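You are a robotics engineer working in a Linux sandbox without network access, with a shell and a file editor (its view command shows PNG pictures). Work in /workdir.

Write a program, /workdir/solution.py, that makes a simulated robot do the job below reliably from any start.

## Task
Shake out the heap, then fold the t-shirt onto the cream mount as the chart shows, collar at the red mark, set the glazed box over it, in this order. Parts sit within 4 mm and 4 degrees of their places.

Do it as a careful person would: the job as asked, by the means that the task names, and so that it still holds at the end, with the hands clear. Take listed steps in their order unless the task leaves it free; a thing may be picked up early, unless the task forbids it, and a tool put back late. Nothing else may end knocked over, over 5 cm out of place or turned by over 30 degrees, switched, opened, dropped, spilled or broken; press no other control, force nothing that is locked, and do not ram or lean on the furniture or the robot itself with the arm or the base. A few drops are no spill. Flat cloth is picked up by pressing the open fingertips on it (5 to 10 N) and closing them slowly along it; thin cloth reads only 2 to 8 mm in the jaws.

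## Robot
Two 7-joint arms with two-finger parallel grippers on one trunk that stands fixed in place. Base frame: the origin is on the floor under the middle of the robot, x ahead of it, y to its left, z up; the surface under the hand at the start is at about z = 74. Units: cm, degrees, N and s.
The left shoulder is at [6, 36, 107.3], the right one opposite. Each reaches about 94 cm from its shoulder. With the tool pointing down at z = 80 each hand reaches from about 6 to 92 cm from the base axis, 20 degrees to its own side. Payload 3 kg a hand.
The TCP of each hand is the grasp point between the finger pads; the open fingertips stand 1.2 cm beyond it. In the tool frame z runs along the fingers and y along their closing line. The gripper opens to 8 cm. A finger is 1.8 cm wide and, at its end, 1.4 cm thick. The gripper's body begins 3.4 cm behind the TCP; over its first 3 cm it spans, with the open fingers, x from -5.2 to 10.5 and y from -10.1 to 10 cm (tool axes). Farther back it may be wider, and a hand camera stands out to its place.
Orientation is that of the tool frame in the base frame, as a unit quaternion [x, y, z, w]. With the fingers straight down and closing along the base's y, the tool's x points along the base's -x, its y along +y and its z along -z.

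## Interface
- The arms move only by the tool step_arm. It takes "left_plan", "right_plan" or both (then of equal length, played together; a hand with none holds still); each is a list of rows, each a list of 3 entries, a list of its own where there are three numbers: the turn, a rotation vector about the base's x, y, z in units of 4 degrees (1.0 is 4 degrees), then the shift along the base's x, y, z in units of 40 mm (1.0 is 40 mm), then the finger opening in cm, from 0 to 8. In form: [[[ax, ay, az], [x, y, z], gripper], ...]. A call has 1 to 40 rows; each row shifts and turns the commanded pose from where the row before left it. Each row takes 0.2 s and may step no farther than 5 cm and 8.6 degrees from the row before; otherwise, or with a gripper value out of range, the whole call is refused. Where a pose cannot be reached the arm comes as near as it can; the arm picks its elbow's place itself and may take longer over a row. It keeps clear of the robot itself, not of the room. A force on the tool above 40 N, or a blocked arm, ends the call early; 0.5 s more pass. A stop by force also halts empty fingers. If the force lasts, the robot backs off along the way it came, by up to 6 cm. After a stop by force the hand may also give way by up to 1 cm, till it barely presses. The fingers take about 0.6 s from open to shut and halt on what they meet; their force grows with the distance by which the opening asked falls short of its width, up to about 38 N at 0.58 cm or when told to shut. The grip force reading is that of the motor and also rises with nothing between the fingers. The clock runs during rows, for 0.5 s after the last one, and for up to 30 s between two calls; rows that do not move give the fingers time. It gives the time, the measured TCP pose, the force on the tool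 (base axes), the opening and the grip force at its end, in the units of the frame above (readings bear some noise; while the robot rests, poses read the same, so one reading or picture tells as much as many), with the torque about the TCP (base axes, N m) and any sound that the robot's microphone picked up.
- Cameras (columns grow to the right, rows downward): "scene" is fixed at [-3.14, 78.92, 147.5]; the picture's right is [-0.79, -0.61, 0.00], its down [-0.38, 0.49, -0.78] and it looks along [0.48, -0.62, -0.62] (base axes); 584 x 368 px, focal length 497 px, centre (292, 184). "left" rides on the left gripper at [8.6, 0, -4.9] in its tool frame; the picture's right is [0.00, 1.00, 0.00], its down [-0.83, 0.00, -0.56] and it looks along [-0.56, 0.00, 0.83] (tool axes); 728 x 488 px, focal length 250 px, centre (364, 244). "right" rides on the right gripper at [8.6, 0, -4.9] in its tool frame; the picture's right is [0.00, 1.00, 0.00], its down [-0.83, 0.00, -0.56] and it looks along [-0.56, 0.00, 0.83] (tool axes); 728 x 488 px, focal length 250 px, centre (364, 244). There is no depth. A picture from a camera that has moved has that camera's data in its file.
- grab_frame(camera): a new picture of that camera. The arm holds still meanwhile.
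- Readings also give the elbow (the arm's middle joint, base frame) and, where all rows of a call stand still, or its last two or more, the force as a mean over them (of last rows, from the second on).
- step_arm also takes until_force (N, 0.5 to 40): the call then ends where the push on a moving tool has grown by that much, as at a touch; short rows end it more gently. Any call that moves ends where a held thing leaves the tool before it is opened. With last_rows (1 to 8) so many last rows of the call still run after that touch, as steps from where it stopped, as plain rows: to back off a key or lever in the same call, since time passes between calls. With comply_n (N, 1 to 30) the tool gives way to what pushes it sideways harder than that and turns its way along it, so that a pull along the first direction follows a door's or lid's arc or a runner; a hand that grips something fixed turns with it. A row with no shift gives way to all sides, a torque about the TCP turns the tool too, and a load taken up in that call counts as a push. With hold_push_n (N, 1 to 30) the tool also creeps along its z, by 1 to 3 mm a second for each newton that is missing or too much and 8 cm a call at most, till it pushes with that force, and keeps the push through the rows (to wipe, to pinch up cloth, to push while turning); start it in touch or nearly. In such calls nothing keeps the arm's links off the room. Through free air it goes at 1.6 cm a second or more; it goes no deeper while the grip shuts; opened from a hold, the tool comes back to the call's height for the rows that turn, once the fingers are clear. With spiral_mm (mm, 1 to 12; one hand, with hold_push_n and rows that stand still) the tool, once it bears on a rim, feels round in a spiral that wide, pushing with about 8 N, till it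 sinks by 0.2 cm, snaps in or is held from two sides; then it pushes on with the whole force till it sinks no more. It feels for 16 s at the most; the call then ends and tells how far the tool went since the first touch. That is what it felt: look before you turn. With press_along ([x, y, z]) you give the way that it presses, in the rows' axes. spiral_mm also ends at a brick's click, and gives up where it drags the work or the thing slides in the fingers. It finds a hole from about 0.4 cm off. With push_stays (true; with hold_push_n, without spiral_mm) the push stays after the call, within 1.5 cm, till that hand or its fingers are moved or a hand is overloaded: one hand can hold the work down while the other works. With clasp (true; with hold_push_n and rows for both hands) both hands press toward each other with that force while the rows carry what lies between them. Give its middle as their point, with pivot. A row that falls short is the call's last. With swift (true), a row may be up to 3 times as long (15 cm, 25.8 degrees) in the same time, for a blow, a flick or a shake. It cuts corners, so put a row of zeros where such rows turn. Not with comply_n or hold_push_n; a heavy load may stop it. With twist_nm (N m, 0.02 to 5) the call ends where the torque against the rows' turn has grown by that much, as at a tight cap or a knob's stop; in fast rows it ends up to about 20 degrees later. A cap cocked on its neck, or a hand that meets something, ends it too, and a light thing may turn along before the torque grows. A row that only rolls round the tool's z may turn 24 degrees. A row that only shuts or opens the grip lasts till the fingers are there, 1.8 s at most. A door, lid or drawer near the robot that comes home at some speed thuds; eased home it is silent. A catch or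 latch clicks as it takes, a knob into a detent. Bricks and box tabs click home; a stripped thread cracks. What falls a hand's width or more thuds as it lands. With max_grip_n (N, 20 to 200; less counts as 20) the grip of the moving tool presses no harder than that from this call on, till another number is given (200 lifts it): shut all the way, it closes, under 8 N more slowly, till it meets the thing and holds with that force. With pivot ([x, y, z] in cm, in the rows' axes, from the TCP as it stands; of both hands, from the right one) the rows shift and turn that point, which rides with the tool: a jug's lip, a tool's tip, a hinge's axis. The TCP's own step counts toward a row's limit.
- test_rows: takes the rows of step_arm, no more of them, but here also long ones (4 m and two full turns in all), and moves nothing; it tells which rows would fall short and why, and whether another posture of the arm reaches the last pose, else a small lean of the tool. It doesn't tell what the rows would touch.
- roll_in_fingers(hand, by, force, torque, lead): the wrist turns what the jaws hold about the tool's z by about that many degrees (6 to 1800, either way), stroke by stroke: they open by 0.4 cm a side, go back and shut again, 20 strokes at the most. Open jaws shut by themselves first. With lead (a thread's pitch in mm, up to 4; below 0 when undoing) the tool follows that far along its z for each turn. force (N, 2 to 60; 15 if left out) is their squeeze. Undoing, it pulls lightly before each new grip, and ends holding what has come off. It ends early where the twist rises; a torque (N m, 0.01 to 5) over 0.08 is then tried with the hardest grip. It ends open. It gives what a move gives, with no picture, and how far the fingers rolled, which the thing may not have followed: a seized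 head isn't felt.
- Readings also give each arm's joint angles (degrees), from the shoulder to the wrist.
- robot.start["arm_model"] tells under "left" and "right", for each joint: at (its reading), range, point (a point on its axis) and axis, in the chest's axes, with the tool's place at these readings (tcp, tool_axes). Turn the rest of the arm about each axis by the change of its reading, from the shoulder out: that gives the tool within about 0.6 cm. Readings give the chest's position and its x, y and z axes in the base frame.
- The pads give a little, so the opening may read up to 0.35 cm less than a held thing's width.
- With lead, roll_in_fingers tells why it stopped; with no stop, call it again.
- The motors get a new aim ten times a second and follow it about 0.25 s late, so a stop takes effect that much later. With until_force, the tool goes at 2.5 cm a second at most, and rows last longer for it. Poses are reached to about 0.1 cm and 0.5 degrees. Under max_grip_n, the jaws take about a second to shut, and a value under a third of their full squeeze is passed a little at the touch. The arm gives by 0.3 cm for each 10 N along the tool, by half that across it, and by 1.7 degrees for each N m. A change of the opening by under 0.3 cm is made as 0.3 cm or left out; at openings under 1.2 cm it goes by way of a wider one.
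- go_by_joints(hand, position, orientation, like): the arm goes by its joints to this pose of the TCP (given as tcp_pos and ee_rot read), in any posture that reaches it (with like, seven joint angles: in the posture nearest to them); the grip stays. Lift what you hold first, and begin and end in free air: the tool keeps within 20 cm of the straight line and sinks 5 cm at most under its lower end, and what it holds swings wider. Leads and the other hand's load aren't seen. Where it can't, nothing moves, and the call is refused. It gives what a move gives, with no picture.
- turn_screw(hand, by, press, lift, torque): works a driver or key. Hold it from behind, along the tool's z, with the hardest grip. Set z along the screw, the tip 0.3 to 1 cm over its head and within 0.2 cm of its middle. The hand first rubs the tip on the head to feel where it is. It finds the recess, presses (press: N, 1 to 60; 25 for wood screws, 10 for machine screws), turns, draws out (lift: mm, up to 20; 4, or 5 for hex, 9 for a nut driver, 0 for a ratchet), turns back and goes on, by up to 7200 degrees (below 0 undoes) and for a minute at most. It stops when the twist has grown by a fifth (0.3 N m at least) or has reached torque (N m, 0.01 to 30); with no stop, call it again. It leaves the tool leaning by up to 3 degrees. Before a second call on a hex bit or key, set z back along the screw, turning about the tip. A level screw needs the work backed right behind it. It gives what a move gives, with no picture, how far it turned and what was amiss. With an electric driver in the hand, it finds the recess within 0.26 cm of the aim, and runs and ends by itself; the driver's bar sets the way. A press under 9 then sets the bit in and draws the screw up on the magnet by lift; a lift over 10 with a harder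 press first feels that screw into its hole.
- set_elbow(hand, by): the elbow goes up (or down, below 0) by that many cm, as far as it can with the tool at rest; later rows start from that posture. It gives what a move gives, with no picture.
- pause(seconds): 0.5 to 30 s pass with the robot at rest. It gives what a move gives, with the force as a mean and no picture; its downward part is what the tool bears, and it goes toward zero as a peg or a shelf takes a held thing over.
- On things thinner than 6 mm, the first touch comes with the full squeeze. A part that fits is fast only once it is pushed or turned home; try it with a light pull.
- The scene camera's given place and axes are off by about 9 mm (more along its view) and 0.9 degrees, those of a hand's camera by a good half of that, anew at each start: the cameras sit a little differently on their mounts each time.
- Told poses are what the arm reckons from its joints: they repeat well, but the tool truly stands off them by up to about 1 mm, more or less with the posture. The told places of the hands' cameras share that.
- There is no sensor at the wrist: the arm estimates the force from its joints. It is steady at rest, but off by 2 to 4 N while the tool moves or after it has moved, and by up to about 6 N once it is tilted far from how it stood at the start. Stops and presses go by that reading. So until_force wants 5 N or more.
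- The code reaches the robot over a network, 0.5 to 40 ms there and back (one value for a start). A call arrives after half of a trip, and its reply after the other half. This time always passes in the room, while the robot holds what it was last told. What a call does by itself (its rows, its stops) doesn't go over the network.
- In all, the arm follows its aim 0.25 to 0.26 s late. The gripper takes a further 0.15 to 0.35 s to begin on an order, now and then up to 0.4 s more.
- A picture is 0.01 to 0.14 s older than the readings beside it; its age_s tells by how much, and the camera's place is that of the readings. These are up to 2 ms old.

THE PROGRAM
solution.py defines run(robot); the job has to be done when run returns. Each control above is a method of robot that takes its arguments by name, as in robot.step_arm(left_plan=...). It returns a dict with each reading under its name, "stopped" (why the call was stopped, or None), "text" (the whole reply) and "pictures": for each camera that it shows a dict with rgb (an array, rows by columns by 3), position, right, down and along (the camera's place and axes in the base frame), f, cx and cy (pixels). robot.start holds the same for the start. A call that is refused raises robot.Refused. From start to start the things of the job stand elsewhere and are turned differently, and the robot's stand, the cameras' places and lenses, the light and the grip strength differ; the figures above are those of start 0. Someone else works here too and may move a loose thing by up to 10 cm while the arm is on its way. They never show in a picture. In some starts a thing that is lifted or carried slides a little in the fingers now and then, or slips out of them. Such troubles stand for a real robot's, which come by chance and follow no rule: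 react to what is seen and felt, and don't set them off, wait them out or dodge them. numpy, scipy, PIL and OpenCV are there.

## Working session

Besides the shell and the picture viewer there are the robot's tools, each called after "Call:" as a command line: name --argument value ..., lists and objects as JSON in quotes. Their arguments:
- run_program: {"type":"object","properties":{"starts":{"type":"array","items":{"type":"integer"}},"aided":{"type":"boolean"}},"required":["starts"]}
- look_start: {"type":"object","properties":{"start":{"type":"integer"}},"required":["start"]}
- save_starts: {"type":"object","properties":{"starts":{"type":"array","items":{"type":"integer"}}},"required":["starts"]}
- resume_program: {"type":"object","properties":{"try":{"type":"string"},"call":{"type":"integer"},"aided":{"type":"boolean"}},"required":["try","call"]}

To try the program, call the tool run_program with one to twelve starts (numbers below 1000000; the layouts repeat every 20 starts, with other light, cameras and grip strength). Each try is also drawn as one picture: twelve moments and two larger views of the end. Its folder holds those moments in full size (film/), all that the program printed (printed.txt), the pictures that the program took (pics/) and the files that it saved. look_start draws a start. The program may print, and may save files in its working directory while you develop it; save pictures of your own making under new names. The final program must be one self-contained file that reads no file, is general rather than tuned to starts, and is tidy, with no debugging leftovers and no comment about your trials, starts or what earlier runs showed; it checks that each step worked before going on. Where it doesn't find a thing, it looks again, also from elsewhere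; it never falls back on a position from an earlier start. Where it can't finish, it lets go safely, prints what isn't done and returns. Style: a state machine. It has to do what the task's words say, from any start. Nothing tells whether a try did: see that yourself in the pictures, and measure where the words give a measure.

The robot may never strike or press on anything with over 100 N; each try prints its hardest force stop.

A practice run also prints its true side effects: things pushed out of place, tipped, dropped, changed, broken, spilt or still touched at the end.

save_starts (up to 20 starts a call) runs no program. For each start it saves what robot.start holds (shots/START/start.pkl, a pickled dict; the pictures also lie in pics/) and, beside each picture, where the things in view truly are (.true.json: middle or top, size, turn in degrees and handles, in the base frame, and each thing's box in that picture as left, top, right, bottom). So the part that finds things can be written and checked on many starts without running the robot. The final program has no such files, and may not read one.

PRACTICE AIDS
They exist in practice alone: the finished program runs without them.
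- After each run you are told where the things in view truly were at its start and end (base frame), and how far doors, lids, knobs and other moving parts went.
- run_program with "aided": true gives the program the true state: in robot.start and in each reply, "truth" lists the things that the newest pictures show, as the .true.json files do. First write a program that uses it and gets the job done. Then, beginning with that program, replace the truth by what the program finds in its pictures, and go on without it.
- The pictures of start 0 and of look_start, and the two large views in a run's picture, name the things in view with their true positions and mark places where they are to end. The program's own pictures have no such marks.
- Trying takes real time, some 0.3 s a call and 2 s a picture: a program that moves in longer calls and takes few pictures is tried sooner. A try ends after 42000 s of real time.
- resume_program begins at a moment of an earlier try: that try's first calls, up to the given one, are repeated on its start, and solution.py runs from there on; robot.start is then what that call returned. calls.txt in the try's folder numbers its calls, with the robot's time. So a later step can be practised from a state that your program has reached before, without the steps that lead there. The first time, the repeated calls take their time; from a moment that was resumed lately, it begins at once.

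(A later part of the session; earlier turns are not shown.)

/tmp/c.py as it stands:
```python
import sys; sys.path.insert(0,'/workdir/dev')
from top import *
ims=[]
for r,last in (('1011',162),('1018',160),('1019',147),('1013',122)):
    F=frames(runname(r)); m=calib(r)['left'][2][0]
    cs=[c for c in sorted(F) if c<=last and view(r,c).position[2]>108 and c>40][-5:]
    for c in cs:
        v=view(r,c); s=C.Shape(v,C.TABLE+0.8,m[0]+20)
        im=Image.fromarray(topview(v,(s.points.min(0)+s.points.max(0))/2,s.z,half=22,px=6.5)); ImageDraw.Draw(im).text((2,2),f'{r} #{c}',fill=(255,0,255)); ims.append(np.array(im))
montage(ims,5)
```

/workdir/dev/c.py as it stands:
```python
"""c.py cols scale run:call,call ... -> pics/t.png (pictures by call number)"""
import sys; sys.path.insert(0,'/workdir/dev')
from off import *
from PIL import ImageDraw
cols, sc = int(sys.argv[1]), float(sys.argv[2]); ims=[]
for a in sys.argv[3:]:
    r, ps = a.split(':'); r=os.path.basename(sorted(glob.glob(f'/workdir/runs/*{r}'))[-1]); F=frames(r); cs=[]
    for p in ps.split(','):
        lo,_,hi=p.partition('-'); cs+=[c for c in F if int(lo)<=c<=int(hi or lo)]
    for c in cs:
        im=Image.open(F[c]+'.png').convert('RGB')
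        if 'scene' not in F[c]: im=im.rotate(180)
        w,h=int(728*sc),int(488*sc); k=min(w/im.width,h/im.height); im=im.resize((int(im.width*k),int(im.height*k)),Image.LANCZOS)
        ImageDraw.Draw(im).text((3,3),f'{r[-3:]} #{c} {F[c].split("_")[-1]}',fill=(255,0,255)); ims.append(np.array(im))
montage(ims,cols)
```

View /workdir/pics/t.png

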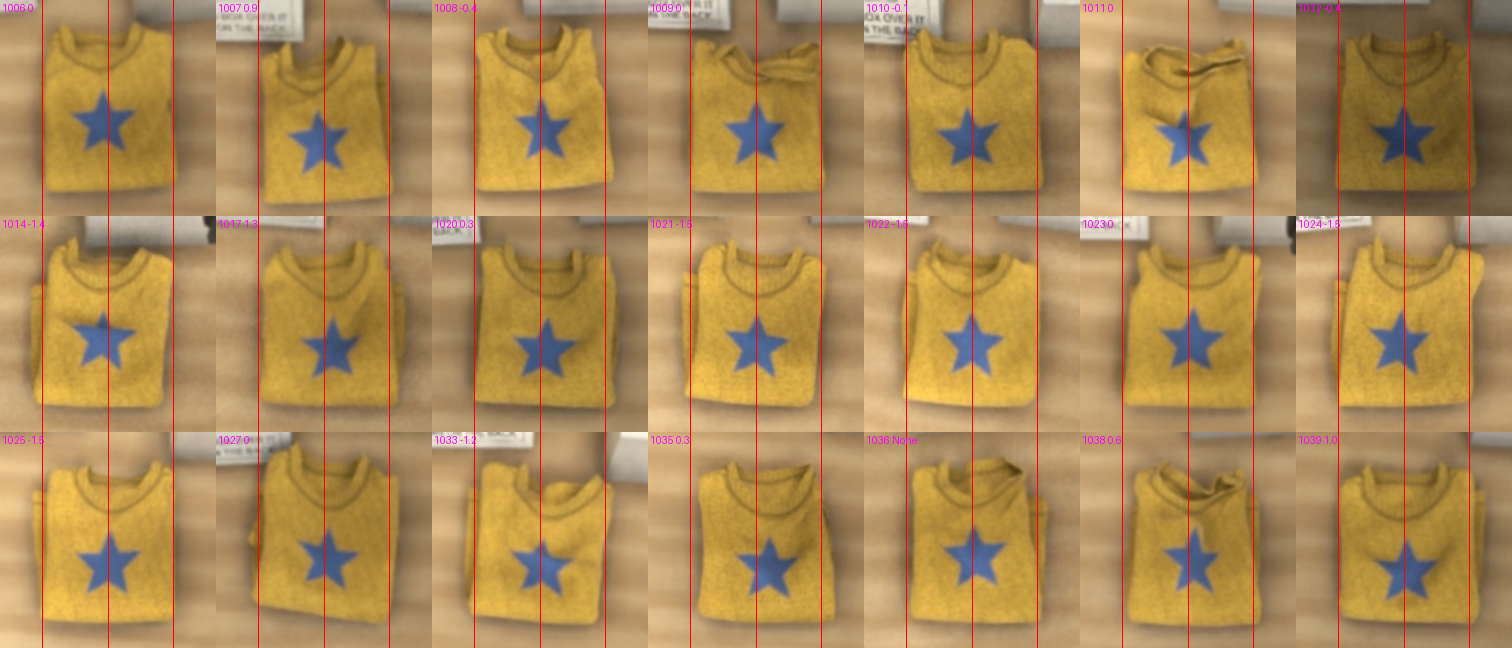

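```bash
cd /workdir; sed -n 218,255p runs/026_start1027/calls.txt | tr '\n' ';'; echo; sed -n 254,291p runs/026_start1035/calls.txt | tr '\n' ';'; echo; sed -n 184,249p runs/026_start1039/calls.txt | tr '\n' ';'; python3 dev/c.py 6 0.35 1027:222-255 1035:258-291 1039:186-249
```

```text
218 470.7 s grab_frame;219 471.6 s step_arm;220 474.4 s step_arm;221 474.4 s grab_frame;222 476.5 s step_arm;223 476.5 s grab_frame;224 477.7 s step_arm;225 480.2 s step_arm;226 484.7 s step_arm;227 491.0 s step_arm;228 493.3 s step_arm;229 494.2 s step_arm;230 495.2 s step_arm;231 497.5 s step_arm;232 500.0 s step_arm;233 500.1 s grab_frame;234 502.1 s step_arm;235 502.1 s grab_frame;236 503.4 s step_arm;237 503.4 s grab_frame;238 504.6 s step_arm;239 504.6 s grab_frame;240 506.1 s step_arm;241 506.1 s grab_frame;242 507.3 s step_arm;243 509.8 s step_arm;244 518.5 s step_arm;245 524.0 s step_arm;246 526.0 s step_arm;247 528.0 s step_arm;248 529.8 s step_arm;249 529.8 s grab_frame;250 531.3 s step_arm;251 531.4 s grab_frame;252 532.6 s step_arm;253 532.7 s grab_frame;254 534.6 s step_arm;255 534.6 s grab_frame;
254 595.7 s grab_frame;255 596.7 s step_arm;256 599.5 s step_arm;257 599.5 s grab_frame;258 601.4 s step_arm;259 601.4 s grab_frame;260 602.6 s step_arm;261 605.2 s step_arm;262 609.7 s step_arm;263 618.2 s step_arm;264 625.2 s step_arm;265 627.3 s step_arm;266 628.2 s step_arm;267 629.1 s step_arm;268 631.2 s step_arm;269 631.2 s grab_frame;270 633.3 s step_arm;271 633.3 s grab_frame;272 634.5 s step_arm;273 634.5 s grab_frame;274 635.7 s step_arm;275 635.7 s grab_frame;276 637.2 s step_arm;277 637.2 s grab_frame;278 638.4 s step_arm;279 641.0 s step_arm;280 649.5 s step_arm;281 654.2 s step_arm;282 656.2 s step_arm;283 657.5 s step_arm;284 658.9 s step_arm;285 659.0 s grab_frame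;286 660.5 s step_arm;287 660.6 s grab_frame;288 662.4 s step_arm;289 662.4 s grab_frame;290 664.3 s step_arm;291 664.3 s grab_frame;
184 383.4 s step_arm;185 385.9 s step_arm;186 393.6 s step_arm;187 395.5 s step_arm;188 397.8 s step_arm;189 397.8 s grab_frame;190 398.9 s step_arm;191 401.8 s step_arm;192 401.8 s grab_frame;193 403.6 s step_arm;194 403.6 s grab_frame;195 406.1 s step_arm;196 407.0 s step_arm;197 407.9 s step_arm;198 409.8 s step_arm;199 409.8 s grab_frame;200 411.1 s step_arm;201 411.1 s grab_frame;202 412.6 s step_arm;203 412.6 s grab_frame;204 413.9 s step_arm;205 414.0 s grab_frame;206 415.8 s step_arm;207 415.8 s grab_frame;208 417.6 s step_arm;209 417.6 s grab_frame;210 418.7 s step_arm;211 421.4 s step_arm;212 424.1 s step_arm;213 431.4 s step_arm;214 434.0 s step_arm;215 434.9 s step_arm;216 435.8 s step_arm;217 438.1 s step_arm;218 438.1 s grab_frame;219 440.2 s step_arm;220 440.2 s grab_frame;221 442.3 s step_arm;222 442.3 s grab_frame;223 443.6 s step_arm;224 443.6 s grab_frame;225 444.7 s step_arm;226 444.7 s grab_frame;227 446.8 s step_arm;228 446.8 s grab_frame;229 447.7 s step_arm;230 450.2 s step_arm;231 450.2 s grab_frame;232 452.9 s step_arm;233 452.9 s grab_frame;234 454.0 s step_arm;235 456.5 s step_arm;236 458.6 s step_arm;237 467.1 s step_arm;238 474.6 s step_arm;239 476.6 s step_arm;240 478.1 s step_arm;241 479.5 s step_arm;242 479.5 s grab_frame;243 481.0 s step_arm;244 481.0 s grab_frame;245 482.3 s step_arm;246 482.3 s grab_frame;247 483.4 s step_arm;248 483.4 s grab_frame;
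```

View /workdir/pics/t.png

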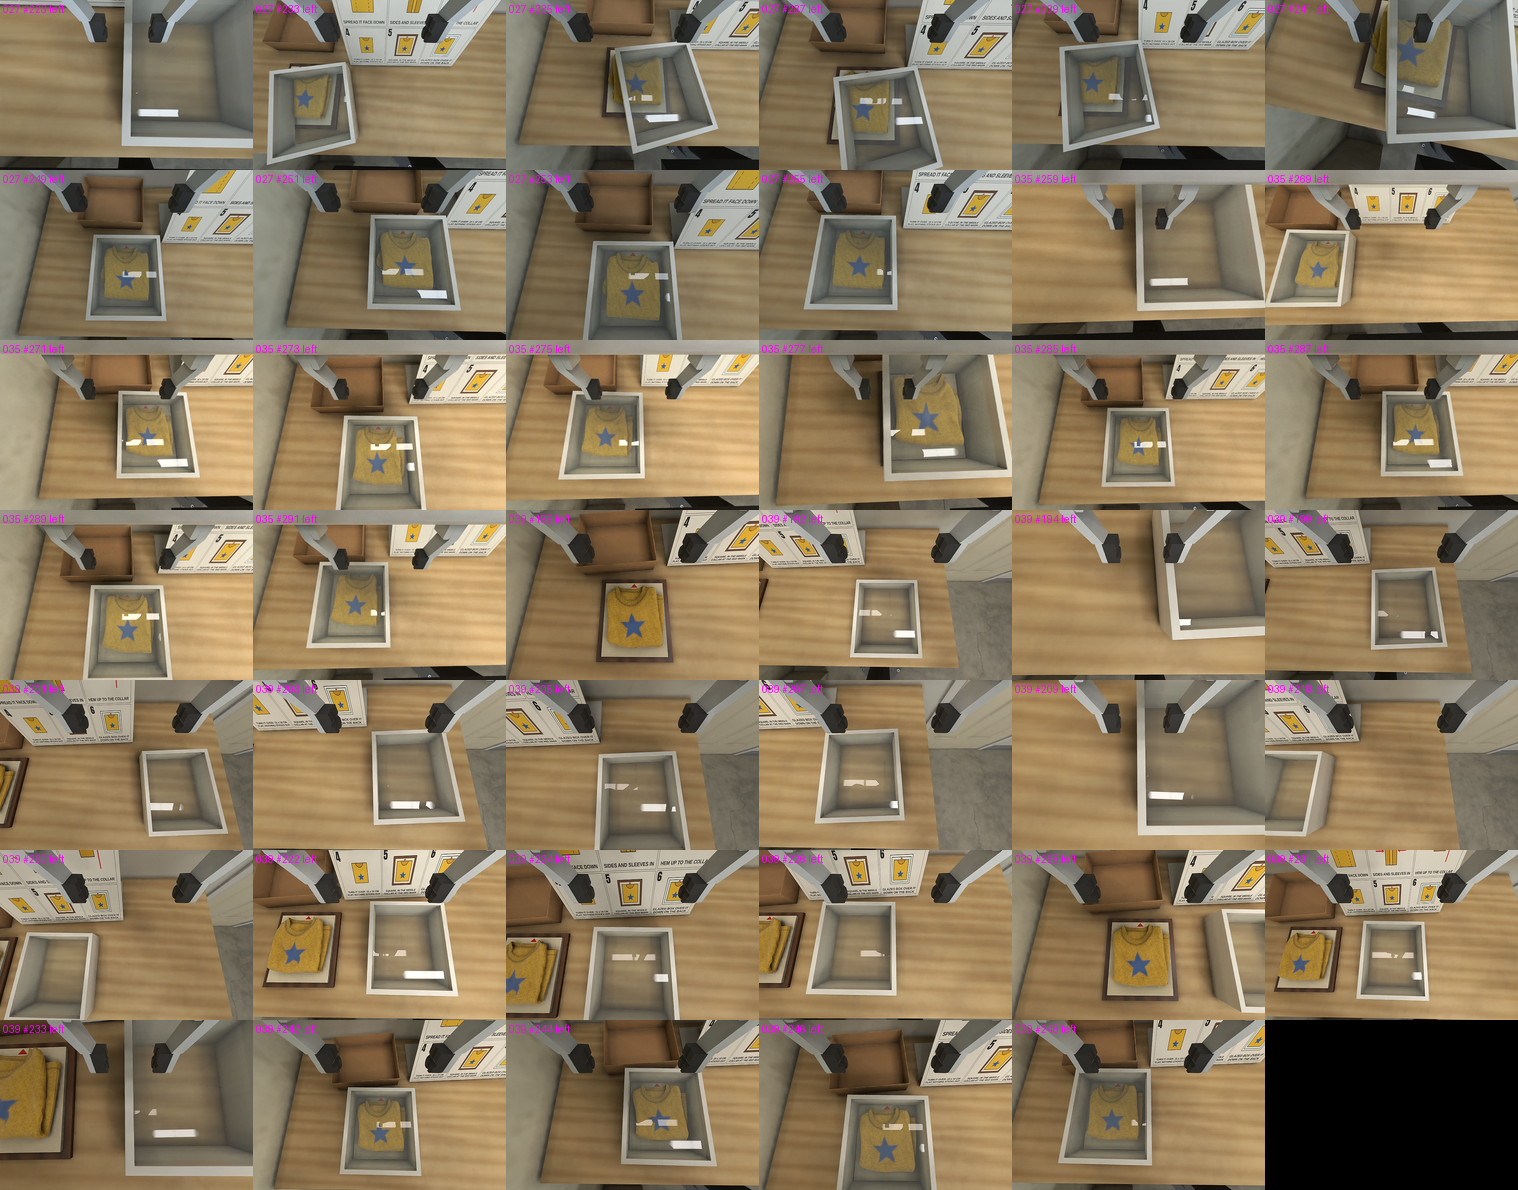

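```bash
cd /workdir; ls; diff -r src src_v26 && echo same; cat src/*.py | diff - solution.py && echo built; wc -l src/*.py; ls dev
```

```text
dev
pics
runs
shots
solution.py
src
src_v15
src_v18
src_v20
src_v22
src_v24
src_v25
src_v26
start0
same
built
   93 src/a_base.py
  217 src/b_see.py
  155 src/c_cloth.py
  169 src/d_move.py
  112 src/e_job.py
  431 src/f_shirt.py
  132 src/g_box.py
   69 src/h_run.py
 1378 total
base.py
c.py
ch.py
chk.py
el.py
exp1.py
exp_b2.py
exp_box.py
exp_c.py
exp_dry.py
exp_k.py
exp_t.py
fseq.py
ft.py
ft2.py
gaps.py
heap.py
hooks.py
kin.py
lg.py
m.py
mflat.py
mk.sh
mock.py
off.py
pick.py
pk.py
see.py
seq.py
st.py
surveys.pkl
sv2.pkl
top.py
un.py
z.py
z2.py
```

```bash
cd /workdir; cat src/g_box.py src/h_run.py
```

```text
    # ---- the box

    def grip_wall(self, hand, box, facing, pitch=0.0):
        """Takes the rim in the middle of the wall that faces this way; returns the box as last seen."""
        arms = self.arms

        def grip(seen, lift, lean):
            normal = wrap(seen.yaw, 90, facing)
            depth = np.abs(seen.axes @ heading(normal)) @ seen.size / 2 - BOX_WALL / 2
            return pose(seen.centre + depth * heading(normal), seen.z + grip_height(pitch) + lift, normal - 90, lean)

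        box = fit_rect(self.look(hand, grip(box, 5, 28), gap=4), box, sides=2)
        if not box:
            raise Trouble("the box is no longer where it was seen")
        arms.line({hand: grip(box, 3, pitch)}).still([hand]).play()
        arms.line({hand: grip(box, 0, pitch)}, step=0.7).still([hand]).still([hand], gap=0).play()
        if abs(arms.read(hand, "finger_gap") - BOX_WALL) > 0.4:
            raise Trouble("the rim is not between the fingers")
        return box

    def slide_box(self, hand, box, route):
        """Slides the gripped box through (centre, turn from its first yaw) waypoints, tipped a little so it can't jam."""
        start, arm = self.arms.pose[hand], self.arms.pose[hand][:2] - box.centre
        here, tip = np.append(box.centre, 0.0), np.array([0, 0, 0.75, 0, 0, 2.0])
        self.arms.line({hand: start + tip}, step=0.4)
        for centre, turn in route:
            there = np.append(centre, turn)
            rows = math.ceil(max(norm((there - here)[:2]) / 2.5, abs(there[2] - here[2]) / 7, 0.5))
            for x, y, angle in np.linspace(here, there, rows + 1)[1:]:
                xy = [x, y] + norm(arm) * heading(angle_of(arm) + angle)
                self.arms.row({hand: pose(xy, start[2], start[3] + angle, start[4]) + tip})
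            here = there
        self.arms.still([hand]).line({hand: self.arms.pose[hand] - 0.85 * tip}, step=0.4).play()
        if self.arms.read(hand, "finger_gap") < 0.6:
            raise Trouble("the box slipped from the fingers")
        self.box = replace(box, centre=here[:2], yaw=box.yaw + here[2])

    def leave_box(self, hand):
        self.arms.still([hand], gap=3.5).shift([hand], z=5, step=2.5).play()

    def park_box(self):
        """Slides the box into the far right corner, long wall to the robot: that frees the table for the shirt."""
        corner = np.array([self.back - BOX_SIZE[1] / 2 - 2, self.bay[1]])
        box, view = self.find("right", find_box, self.box.centre, 38, "box")
        self.box, askew = box, wrap(90 - box.yaw, 180)
        if box.centre[0] > corner[0] - 2.5 and box.centre[1] < corner[1] + 5:
            view = self.look("right", camera_over((self.front + 22, self.middle - 5), TABLE + 42, pitch=10))
            self.far = free_depth(view, self.front, self.right + 3, self.middle + 28)
            return self.sort_out
        if box.centre[0] > self.bay[0] + 4 or (norm(box.centre - self.bay) < 3 and abs(askew) < 10):
            box = self.grip_wall("right", box, 180)
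            askew = wrap(askew, 90)
            self.slide_box("right", box, [((box.centre[0], corner[1]), askew), (corner, askew)])
        else:
            facing = wrap(box.yaw, 90, 100)
            box = self.grip_wall("right", box, facing)
            turn = wrap(askew, 180, 135 - facing)
            clear, square = (box.centre[0], min(box.centre[1], self.bay[1] + 3)), max(0, 90 - facing)
            route = [(clear, 0), (clear, square), (self.bay, square), (self.bay, turn)]
            self.slide_box("right", box, route + [(corner, turn)] if facing + turn > 135 else route)
        self.leave_box("right")
        return self.park_box

    def fetch_box(self):
        """Slides the box out of its corner to where the left hand can take its long wall."""
        self.untwist()
        box = self.box = self.find("right", find_box, self.box.centre, 38, "box")[0]
        if box.centre[0] > self.front + 26 and box.centre[1] < self.bay[1] + 12:
            facing = wrap(box.yaw, 90, 180 if box.centre[0] > self.bay[0] + 4 else 110)
            box = self.grip_wall("right", box, facing)
            turn = 90 - facing
            route = [(self.bay, 0), (self.bay, turn), (self.bay + [-11, 3], turn), (self.bay + [-12, 14], turn)]
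            self.slide_box("right", box, route)
            self.leave_box("right")
        return self.set_box

    def tilted(self, foot, z, yaw, angle):
        """The left hand's pose when the box stands on its right lower edge, whose middle is at foot."""
        rim = [0, BOX_SIZE[1] - BOX_WALL / 2, BOX_HEIGHT + grip_height(CARRY_PITCH)]
        offset = (about(UP, yaw) * about([1, 0, 0], angle)).apply(rim)
        return {"left": pose(foot + offset[:2], z + offset[2], yaw, CARRY_PITCH, angle)}

    def set_box(self):
        """Brings the box beside the mount with the left hand, and sets it over the shirt from there."""
        self.see_mount()
        self.travel({"right": pose((self.front + 20, self.right - 18), TABLE + 32, 20)}).play()
        self.box, _ = self.find("left", find_box, self.box.centre, 38, "box")
        box = self.grip_wall("left", self.box, wrap(self.box.yaw, 180) + 90, CARRY_PITCH)
        self.slide_box("left", box, [(self.mount.world((-3, -27)), wrap(self.mount.yaw - box.yaw, 180))])
        return self.hoist_box(self.mount.world((-3, -27 - BOX_SIZE[1] / 2)), TABLE, self.mount.yaw)

    def reset_box(self):
        """Takes the box up again from where it rests on the mount's edge or on the shirt."""
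        box = self.grip_wall("left", self.box, self.box.yaw + 90, CARRY_PITCH)
        return self.hoist_box(box.world((0, -BOX_SIZE[1] / 2)), self.foot_height, box.yaw)

    def hoist_box(self, foot, floor, yaw):
        """The rim gives too little hold to carry the box level: it is tipped up, carried hanging and tipped down.

        Still slightly tipped, it is then stirred in a shrinking spiral, so that it drops round the mount.
        """
        arms, mount, steep = self.arms, self.mount, 70
        seat, across, clear = mount.world((0, -BOX_SIZE[1] / 2)), mount.axes[1], max(floor, BACK_TOP) + 1
        for angle in (1.5, 4, 8, *range(13, steep, 6), steep, steep, steep):
            arms.row(self.tilted(foot, floor - 0.15 * min(1, angle / 8), yaw, angle))
        arms.line(self.tilted(foot, clear, yaw, steep), step=0.7)
        arms.line(self.tilted(seat + 0.3 * across, clear, mount.yaw, steep), step=2.0, turn=4).still(["left"], rows=2)
        for angle in (*range(steep, 10, -4), 8, 6, 6, 6):
            height, inward = np.interp(angle, [25, 58, steep], [-0.2, 0, 0.7]), np.interp(angle, [10, 30], [0, 0.3])
            arms.row(self.tilted(seat + inward * across, BACK_TOP + height, mount.yaw, angle))
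        for share in np.linspace(0, 1, 20):
            arms.row(self.tilted(seat + (0.5 - 0.35 * share) * heading(-90 + 855 * share), BACK_TOP - 0.2, mount.yaw, 6))
        arms.row(self.tilted(seat + 0.2 * across, BACK_TOP - 0.2, mount.yaw, 6)).play_or_back_out("left")
        for angle in (4.5, 3, 2, 1.5, 1, 0.4, 0.4):
            arms.row(self.tilted(seat + 0.2 * across, BACK_TOP - 0.2 * angle / 6, mount.yaw, angle))
        with suppress(Trouble):  # a touch ends it; check_box tells what it rests on
            arms.send(until_force=18)
        self.leave_box("left")
        self.box = replace(self.box, centre=mount.centre)
        return self.check_box

    def check_box(self):
        """Measures the rim's corners: the box is set where it stands level on the back, round the mount."""
        box, _ = self.find("left", lambda view: find_box(view, BACK_TOP), self.box.centre, 36, "box")
        views = [self.look("left", camera_over(box.centre + offset, box.z + 24)) for offset in ((-4, 8), (4, 0), (-4, -8))]
        box, rim = rim_heights(views, replace(box, yaw=wrap(box.yaw, 180)))
        self.box, self.foot_height = replace(box, z=rim[::2].mean()), rim[1::2].mean() - BOX_HEIGHT
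        raised = rim - BOX_HEIGHT - BACK_TOP
        if norm(box.centre - self.mount.centre) < 0.8 and abs(box.yaw - self.mount.yaw) < 3 and raised.max() < 0.35:
            return None
        return self.set_box if raised.max() < -0.45 else self.reset_box

    # ---- when a step has failed

    def release_all(self):
        """Puts down the cloth that the hands hold, over the table, and takes them up and apart."""
        arms = self.arms
        arms.forget()
        shut = [hand for hand in HANDS if arms.gap[hand] == 0]
        drop = min((arms.pose[hand][2] for hand in shut), default=0) - MOUNT_TOP - 2.5
        if drop > 5 and any(0.08 < arms.read(hand, "finger_gap") < 0.75 for hand in shut):
            with suppress(Trouble):
                arms.shift(shut, step=4.5, x=self.front + 16 - np.mean([arms.pose[hand][0] for hand in shut]), z=-drop).send()
        arms.still(HANDS, gap=3.5).shift(HANDS, step=1.5, z=2.5)
        self.withdraw(HANDS)
        for hand in sorted(HANDS, key=lambda hand: -arms.pose[hand][0]):  # where one arm is stuck, both stop
            self.withdraw([hand])

    def withdraw(self, hands):
        """Takes the hands up and to their own sides."""
        arms = self.arms
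        arms.line({hand: within_reach(hand, moved(arms.pose[hand], z=max(0.0, TABLE + 14 - arms.pose[hand][2]))) for hand in hands}, step=3)
        aside = {hand: SIDE[hand] * np.clip(20 + (self.middle - arms.pose[hand][1]) * SIDE[hand], 0, 25) for hand in hands}
        arms.line({hand: within_reach(hand, moved(arms.pose[hand], y=y)) for hand, y in aside.items()}, step=4.9).send()

    def recover(self, state):
        """Frees the hands; returns the state from which to go on after this one has failed."""
        for step in (self.release_all, self.untwist):
            with suppress(Trouble):
                step()
        spreading = state in (self.shake_out, self.spread, self.lay_by_hem, self.turn_over)
        folding = state in (self.fold_sides, self.slide_strip, self.fold_top, self.smooth_collar, self.carry_shirt)
        if (spreading or folding) and self.failed[state.__name__] % 4 == 0:  # begins anew
            self.tail = None
            return self.sort_out
        if spreading:
            self.spreads += 1
            return self.sort_out
        if state in (self.slide_strip, self.fold_top):
            return self.fold_sides
        return self.check_box if state in (self.set_box, self.reset_box) else state

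    def undone(self, state):
        """What is left of the job in this state."""
        if state in (self.fetch_box, self.set_box, self.reset_box, self.check_box):
            return "the box is not set over the shirt"
        return "the shirt is not folded onto the mount, and the box is not set over it"

    def work(self):
        """Goes from state to state till the job is done, or till trying on is of no use."""
        state, visits = self.survey, Counter()
        while state:
            name = state.__name__
            visits[name] += 1
            worn_out = self.pinches >= MOST_PINCHES and state == self.sort_out
            if worn_out or self.failed[name] >= MOST_FAILURES or visits[name] > MOST_VISITS.get(name, 40):
                print(f"Not done: {self.undone(state)}.")
                return
            try:
                state = state()
                self.failed[name] = 0
            except (Trouble, ValueError) as trouble:  # the latter where a picture holds nothing to measure
                print(f"{name}: {trouble}")
                self.failed[name] += 1
                state = self.recover(state)
        print("Done: the folded shirt lies on the mount, under the box.")


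def run(robot):
    Job(robot).work()
```

```bash
cd /workdir; cat src/d_move.py
```

```text
# ---------------------------------------------------------------- motion

def pose(xy, z, yaw, pitch=0.0, roll=0.0):
    return np.array([xy[0], xy[1], z, yaw, pitch, roll], float)


def moved(start, x=0.0, y=0.0, z=0.0):
    return start + [x, y, z, 0, 0, 0]


def camera_over(xy, z, yaw=0.0, pitch=22.0):
    """The pose that puts a hand's camera at this place, with the fingers out of its view of what is below."""
    return pose(xy, z, yaw, pitch) - np.append(tool(yaw, pitch).apply([8.6, 0, -4.9]), [0, 0, 0])


def wrist(hand, where):
    """Where the wrist is, from the shoulder, when the hand has this pose."""
    return where[:3] - tool(*where[3:]).apply([0, 0, 20.7]) - SHOULDER[hand]


def within_reach(hand, wish):
    """The pose, drawn in where the arm would be stretched, or put forward where it would be cramped."""
    out = wrist(hand, wish)
    if norm(out) < 36:
        return moved(wish, x=math.sqrt(36 ** 2 - norm(out[1:]) ** 2) - out[0])
    return moved(wish, *(out[:2] * min(0.0, math.sqrt(76 ** 2 - out[2] ** 2) / norm(out[:2]) - 1)))


def easing_pitch(hand, xy):
    """The pitch that takes the wrist far enough from the shoulder, for a hand that works at this place of the table."""
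    out = xy[:2] - SHOULDER[hand][:2]
    return float(np.clip(2.8 * (math.sqrt(max(0.0, 34 ** 2 - out[1] ** 2)) - out[0]), 0, 20))


class Arms:
    """Queues rows for both hands and plays them. A pose is x, y, z, yaw, pitch and roll."""

    def __init__(self, robot):
        self.robot, self.reading = robot, robot.start
        self.sent_gap = {hand: min(8.0, self.read(hand, "finger_gap")) for hand in HANDS}
        self.forget()

    def read(self, hand, name):
        return self.reading[f"{hand}_{name}"]

    def measured(self, hand):
        yaw, roll, pitch = (Rot.from_quat(self.read(hand, "ee_rot")) * tool().inv()).as_euler("ZXY", degrees=True)
        return np.array([*self.read(hand, "tcp_pos"), wrap(yaw, near=-60 * SIDE[hand]), pitch, roll])

    def elbow_out(self, hand):
        """How far the elbow stands outward of the upright plane through shoulder and wrist."""
        across = heading(angle_of(wrist(hand, self.measured(hand))) + 90 * SIDE[hand])
        return (self.read(hand, "elbow") - SHOULDER[hand])[:2] @ across

    def forget(self):
        """Drops the queued rows and goes on from where the hands are."""
        self.pose, self.gap = {hand: self.measured(hand) for hand in HANDS}, dict(self.sent_gap)
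        self.rows, self.used = [(self.pose, self.gap)], set()

    def row(self, poses, gap=None):
        self.pose = {**self.pose, **poses}
        self.gap = {hand: float(gap) if gap is not None and hand in poses else self.gap[hand] for hand in HANDS}
        self.rows.append((self.pose, self.gap))
        self.used |= set(poses)
        return self

    def line(self, poses, gap=None, step=7.0, turn=16.0):
        starts = self.pose
        changes = {hand: poses[hand] - starts[hand] for hand in poses}
        rows = max(math.ceil(max(norm(c[:3]) / step, norm(c[3:]) / turn, 0.5)) for c in changes.values())
        for share in np.arange(1, rows + 1) / rows:
            self.row({hand: starts[hand] + share * changes[hand] for hand in poses}, gap)
        return self

    def shift(self, hands, gap=None, step=7.0, **by):
        return self.line({hand: moved(self.pose[hand], **by) for hand in hands}, gap, step)

    def still(self, hands, gap=None, rows=1):
        for _ in range(rows):
            self.row({hand: self.pose[hand] for hand in hands}, gap)
        return self

    def plans(self, rows):
        """The steps from each of these rows to the next, in the units of step_arm."""
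        def step(old, new):
            turn = (tool(*new[3:]) * tool(*old[3:]).inv()).as_rotvec(degrees=True)
            return (turn / 4).tolist(), ((new[:3] - old[:3]) / 4).tolist()

        return {f"{hand}_plan": [[*step(old[hand], new[hand]), gap[hand]] for (old, _), (new, gap) in zip(rows, rows[1:])]
                for hand in self.used}

    def reachable(self):
        """Whether the queued rows could be run; they are dropped."""
        picks = np.linspace(0, len(self.rows) - 1, min(len(self.rows), 41)).round().astype(int)
        plans = self.plans([self.rows[pick] for pick in picks])
        self.forget()
        return "fall short" not in self.robot.test_rows(**plans)["text"]

    def play(self, **options):
        """Runs the queued rows; raises Trouble where they are stopped or the hands don't arrive."""
        goals = {hand: self.pose[hand] for hand in self.used}
        self.send(**options)
        if self.missed(goals):
            self.line(goals, step=3.0, turn=6.0).send()
            if self.missed(goals):
                raise Trouble("a hand did not reach its place")

    def play_or_back_out(self, hand):
        """Runs the queued rows of a hand that holds the box; where they fail, takes it back the way it came."""
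        way = [poses[hand] for poses, _ in self.rows]
        try:
            self.play()
        except Trouble:
            if self.read(hand, "finger_gap") > BOX_WALL / 2:
                for where in way[int(norm(way - self.pose[hand]).argmin())::-1]:
                    self.row({hand: where})
                self.send()
            raise

    def missed(self, goals):
        return any(norm((self.pose[h] - goal)[:3]) > 1.2 or norm((self.pose[h] - goal)[3:]) > 5 for h, goal in goals.items())

    def send(self, **options):
        """Runs the queued rows; raises Trouble where they are stopped."""
        self.sent_gap = self.gap
        for plans in [self.plans(self.rows[first:first + 41]) for first in range(0, len(self.rows) - 1, 40)]:
            swift = any(norm(turn) > 2.14 or norm(shift) > 1.24 for plan in plans.values() for turn, shift, _ in plan)
            self.call(self.robot.step_arm, **plans, **options, **({"swift": True} if swift else {}))

    def take_posture(self, hand, like):
        """Brings the arm's joints near to these angles, with the hand where it is or close by."""
        start = moved(self.pose[hand], z=max(0.0, TABLE + 13 - self.pose[hand][2]))
        for offset in ((0, 0, 0), (0, 3 * SIDE[hand], 4), (-3, 0, 7)):
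            where = moved(start, *offset)
            with suppress(Trouble):
                return self.call(self.robot.go_by_joints, hand=hand, position=where[:3].tolist(),
                                 orientation=tool(*where[3:]).as_quat().tolist(), like=like)

    def call(self, control, **arguments):
        try:
            self.reading = control(**arguments)
        except self.robot.Refused as refusal:
            raise Trouble(str(refusal)) from refusal
        finally:
            self.forget()
        if self.reading["stopped"]:
            raise Trouble(self.reading["stopped"])


@dataclass
class Bite:
    """A pinch of cloth: one finger presses on the spot, and the other starts outward of it."""
    spot: np.ndarray
    outward: float
    yaw: float  # of the two ways round for the hand, the one nearer to this is taken
    lean: float = 0.0
    opening: float = 4.0
    layers: int = 2
    tilt: float = 1.4
    floor: float = TABLE

    def pose(self, lift=0.0):
        """The open hand just above the cloth, tilted so that the outer finger reaches the lowest layer."""
        yaw = wrap(self.outward - 90, 180, self.yaw)
        roll = -self.tilt * (heading(self.outward) @ heading(yaw + 90))
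        xy = self.spot + self.opening / 2 * heading(self.outward)
        return pose(xy, self.floor + 1.7 + 0.15 * self.layers + lift, yaw, self.lean, roll)
```

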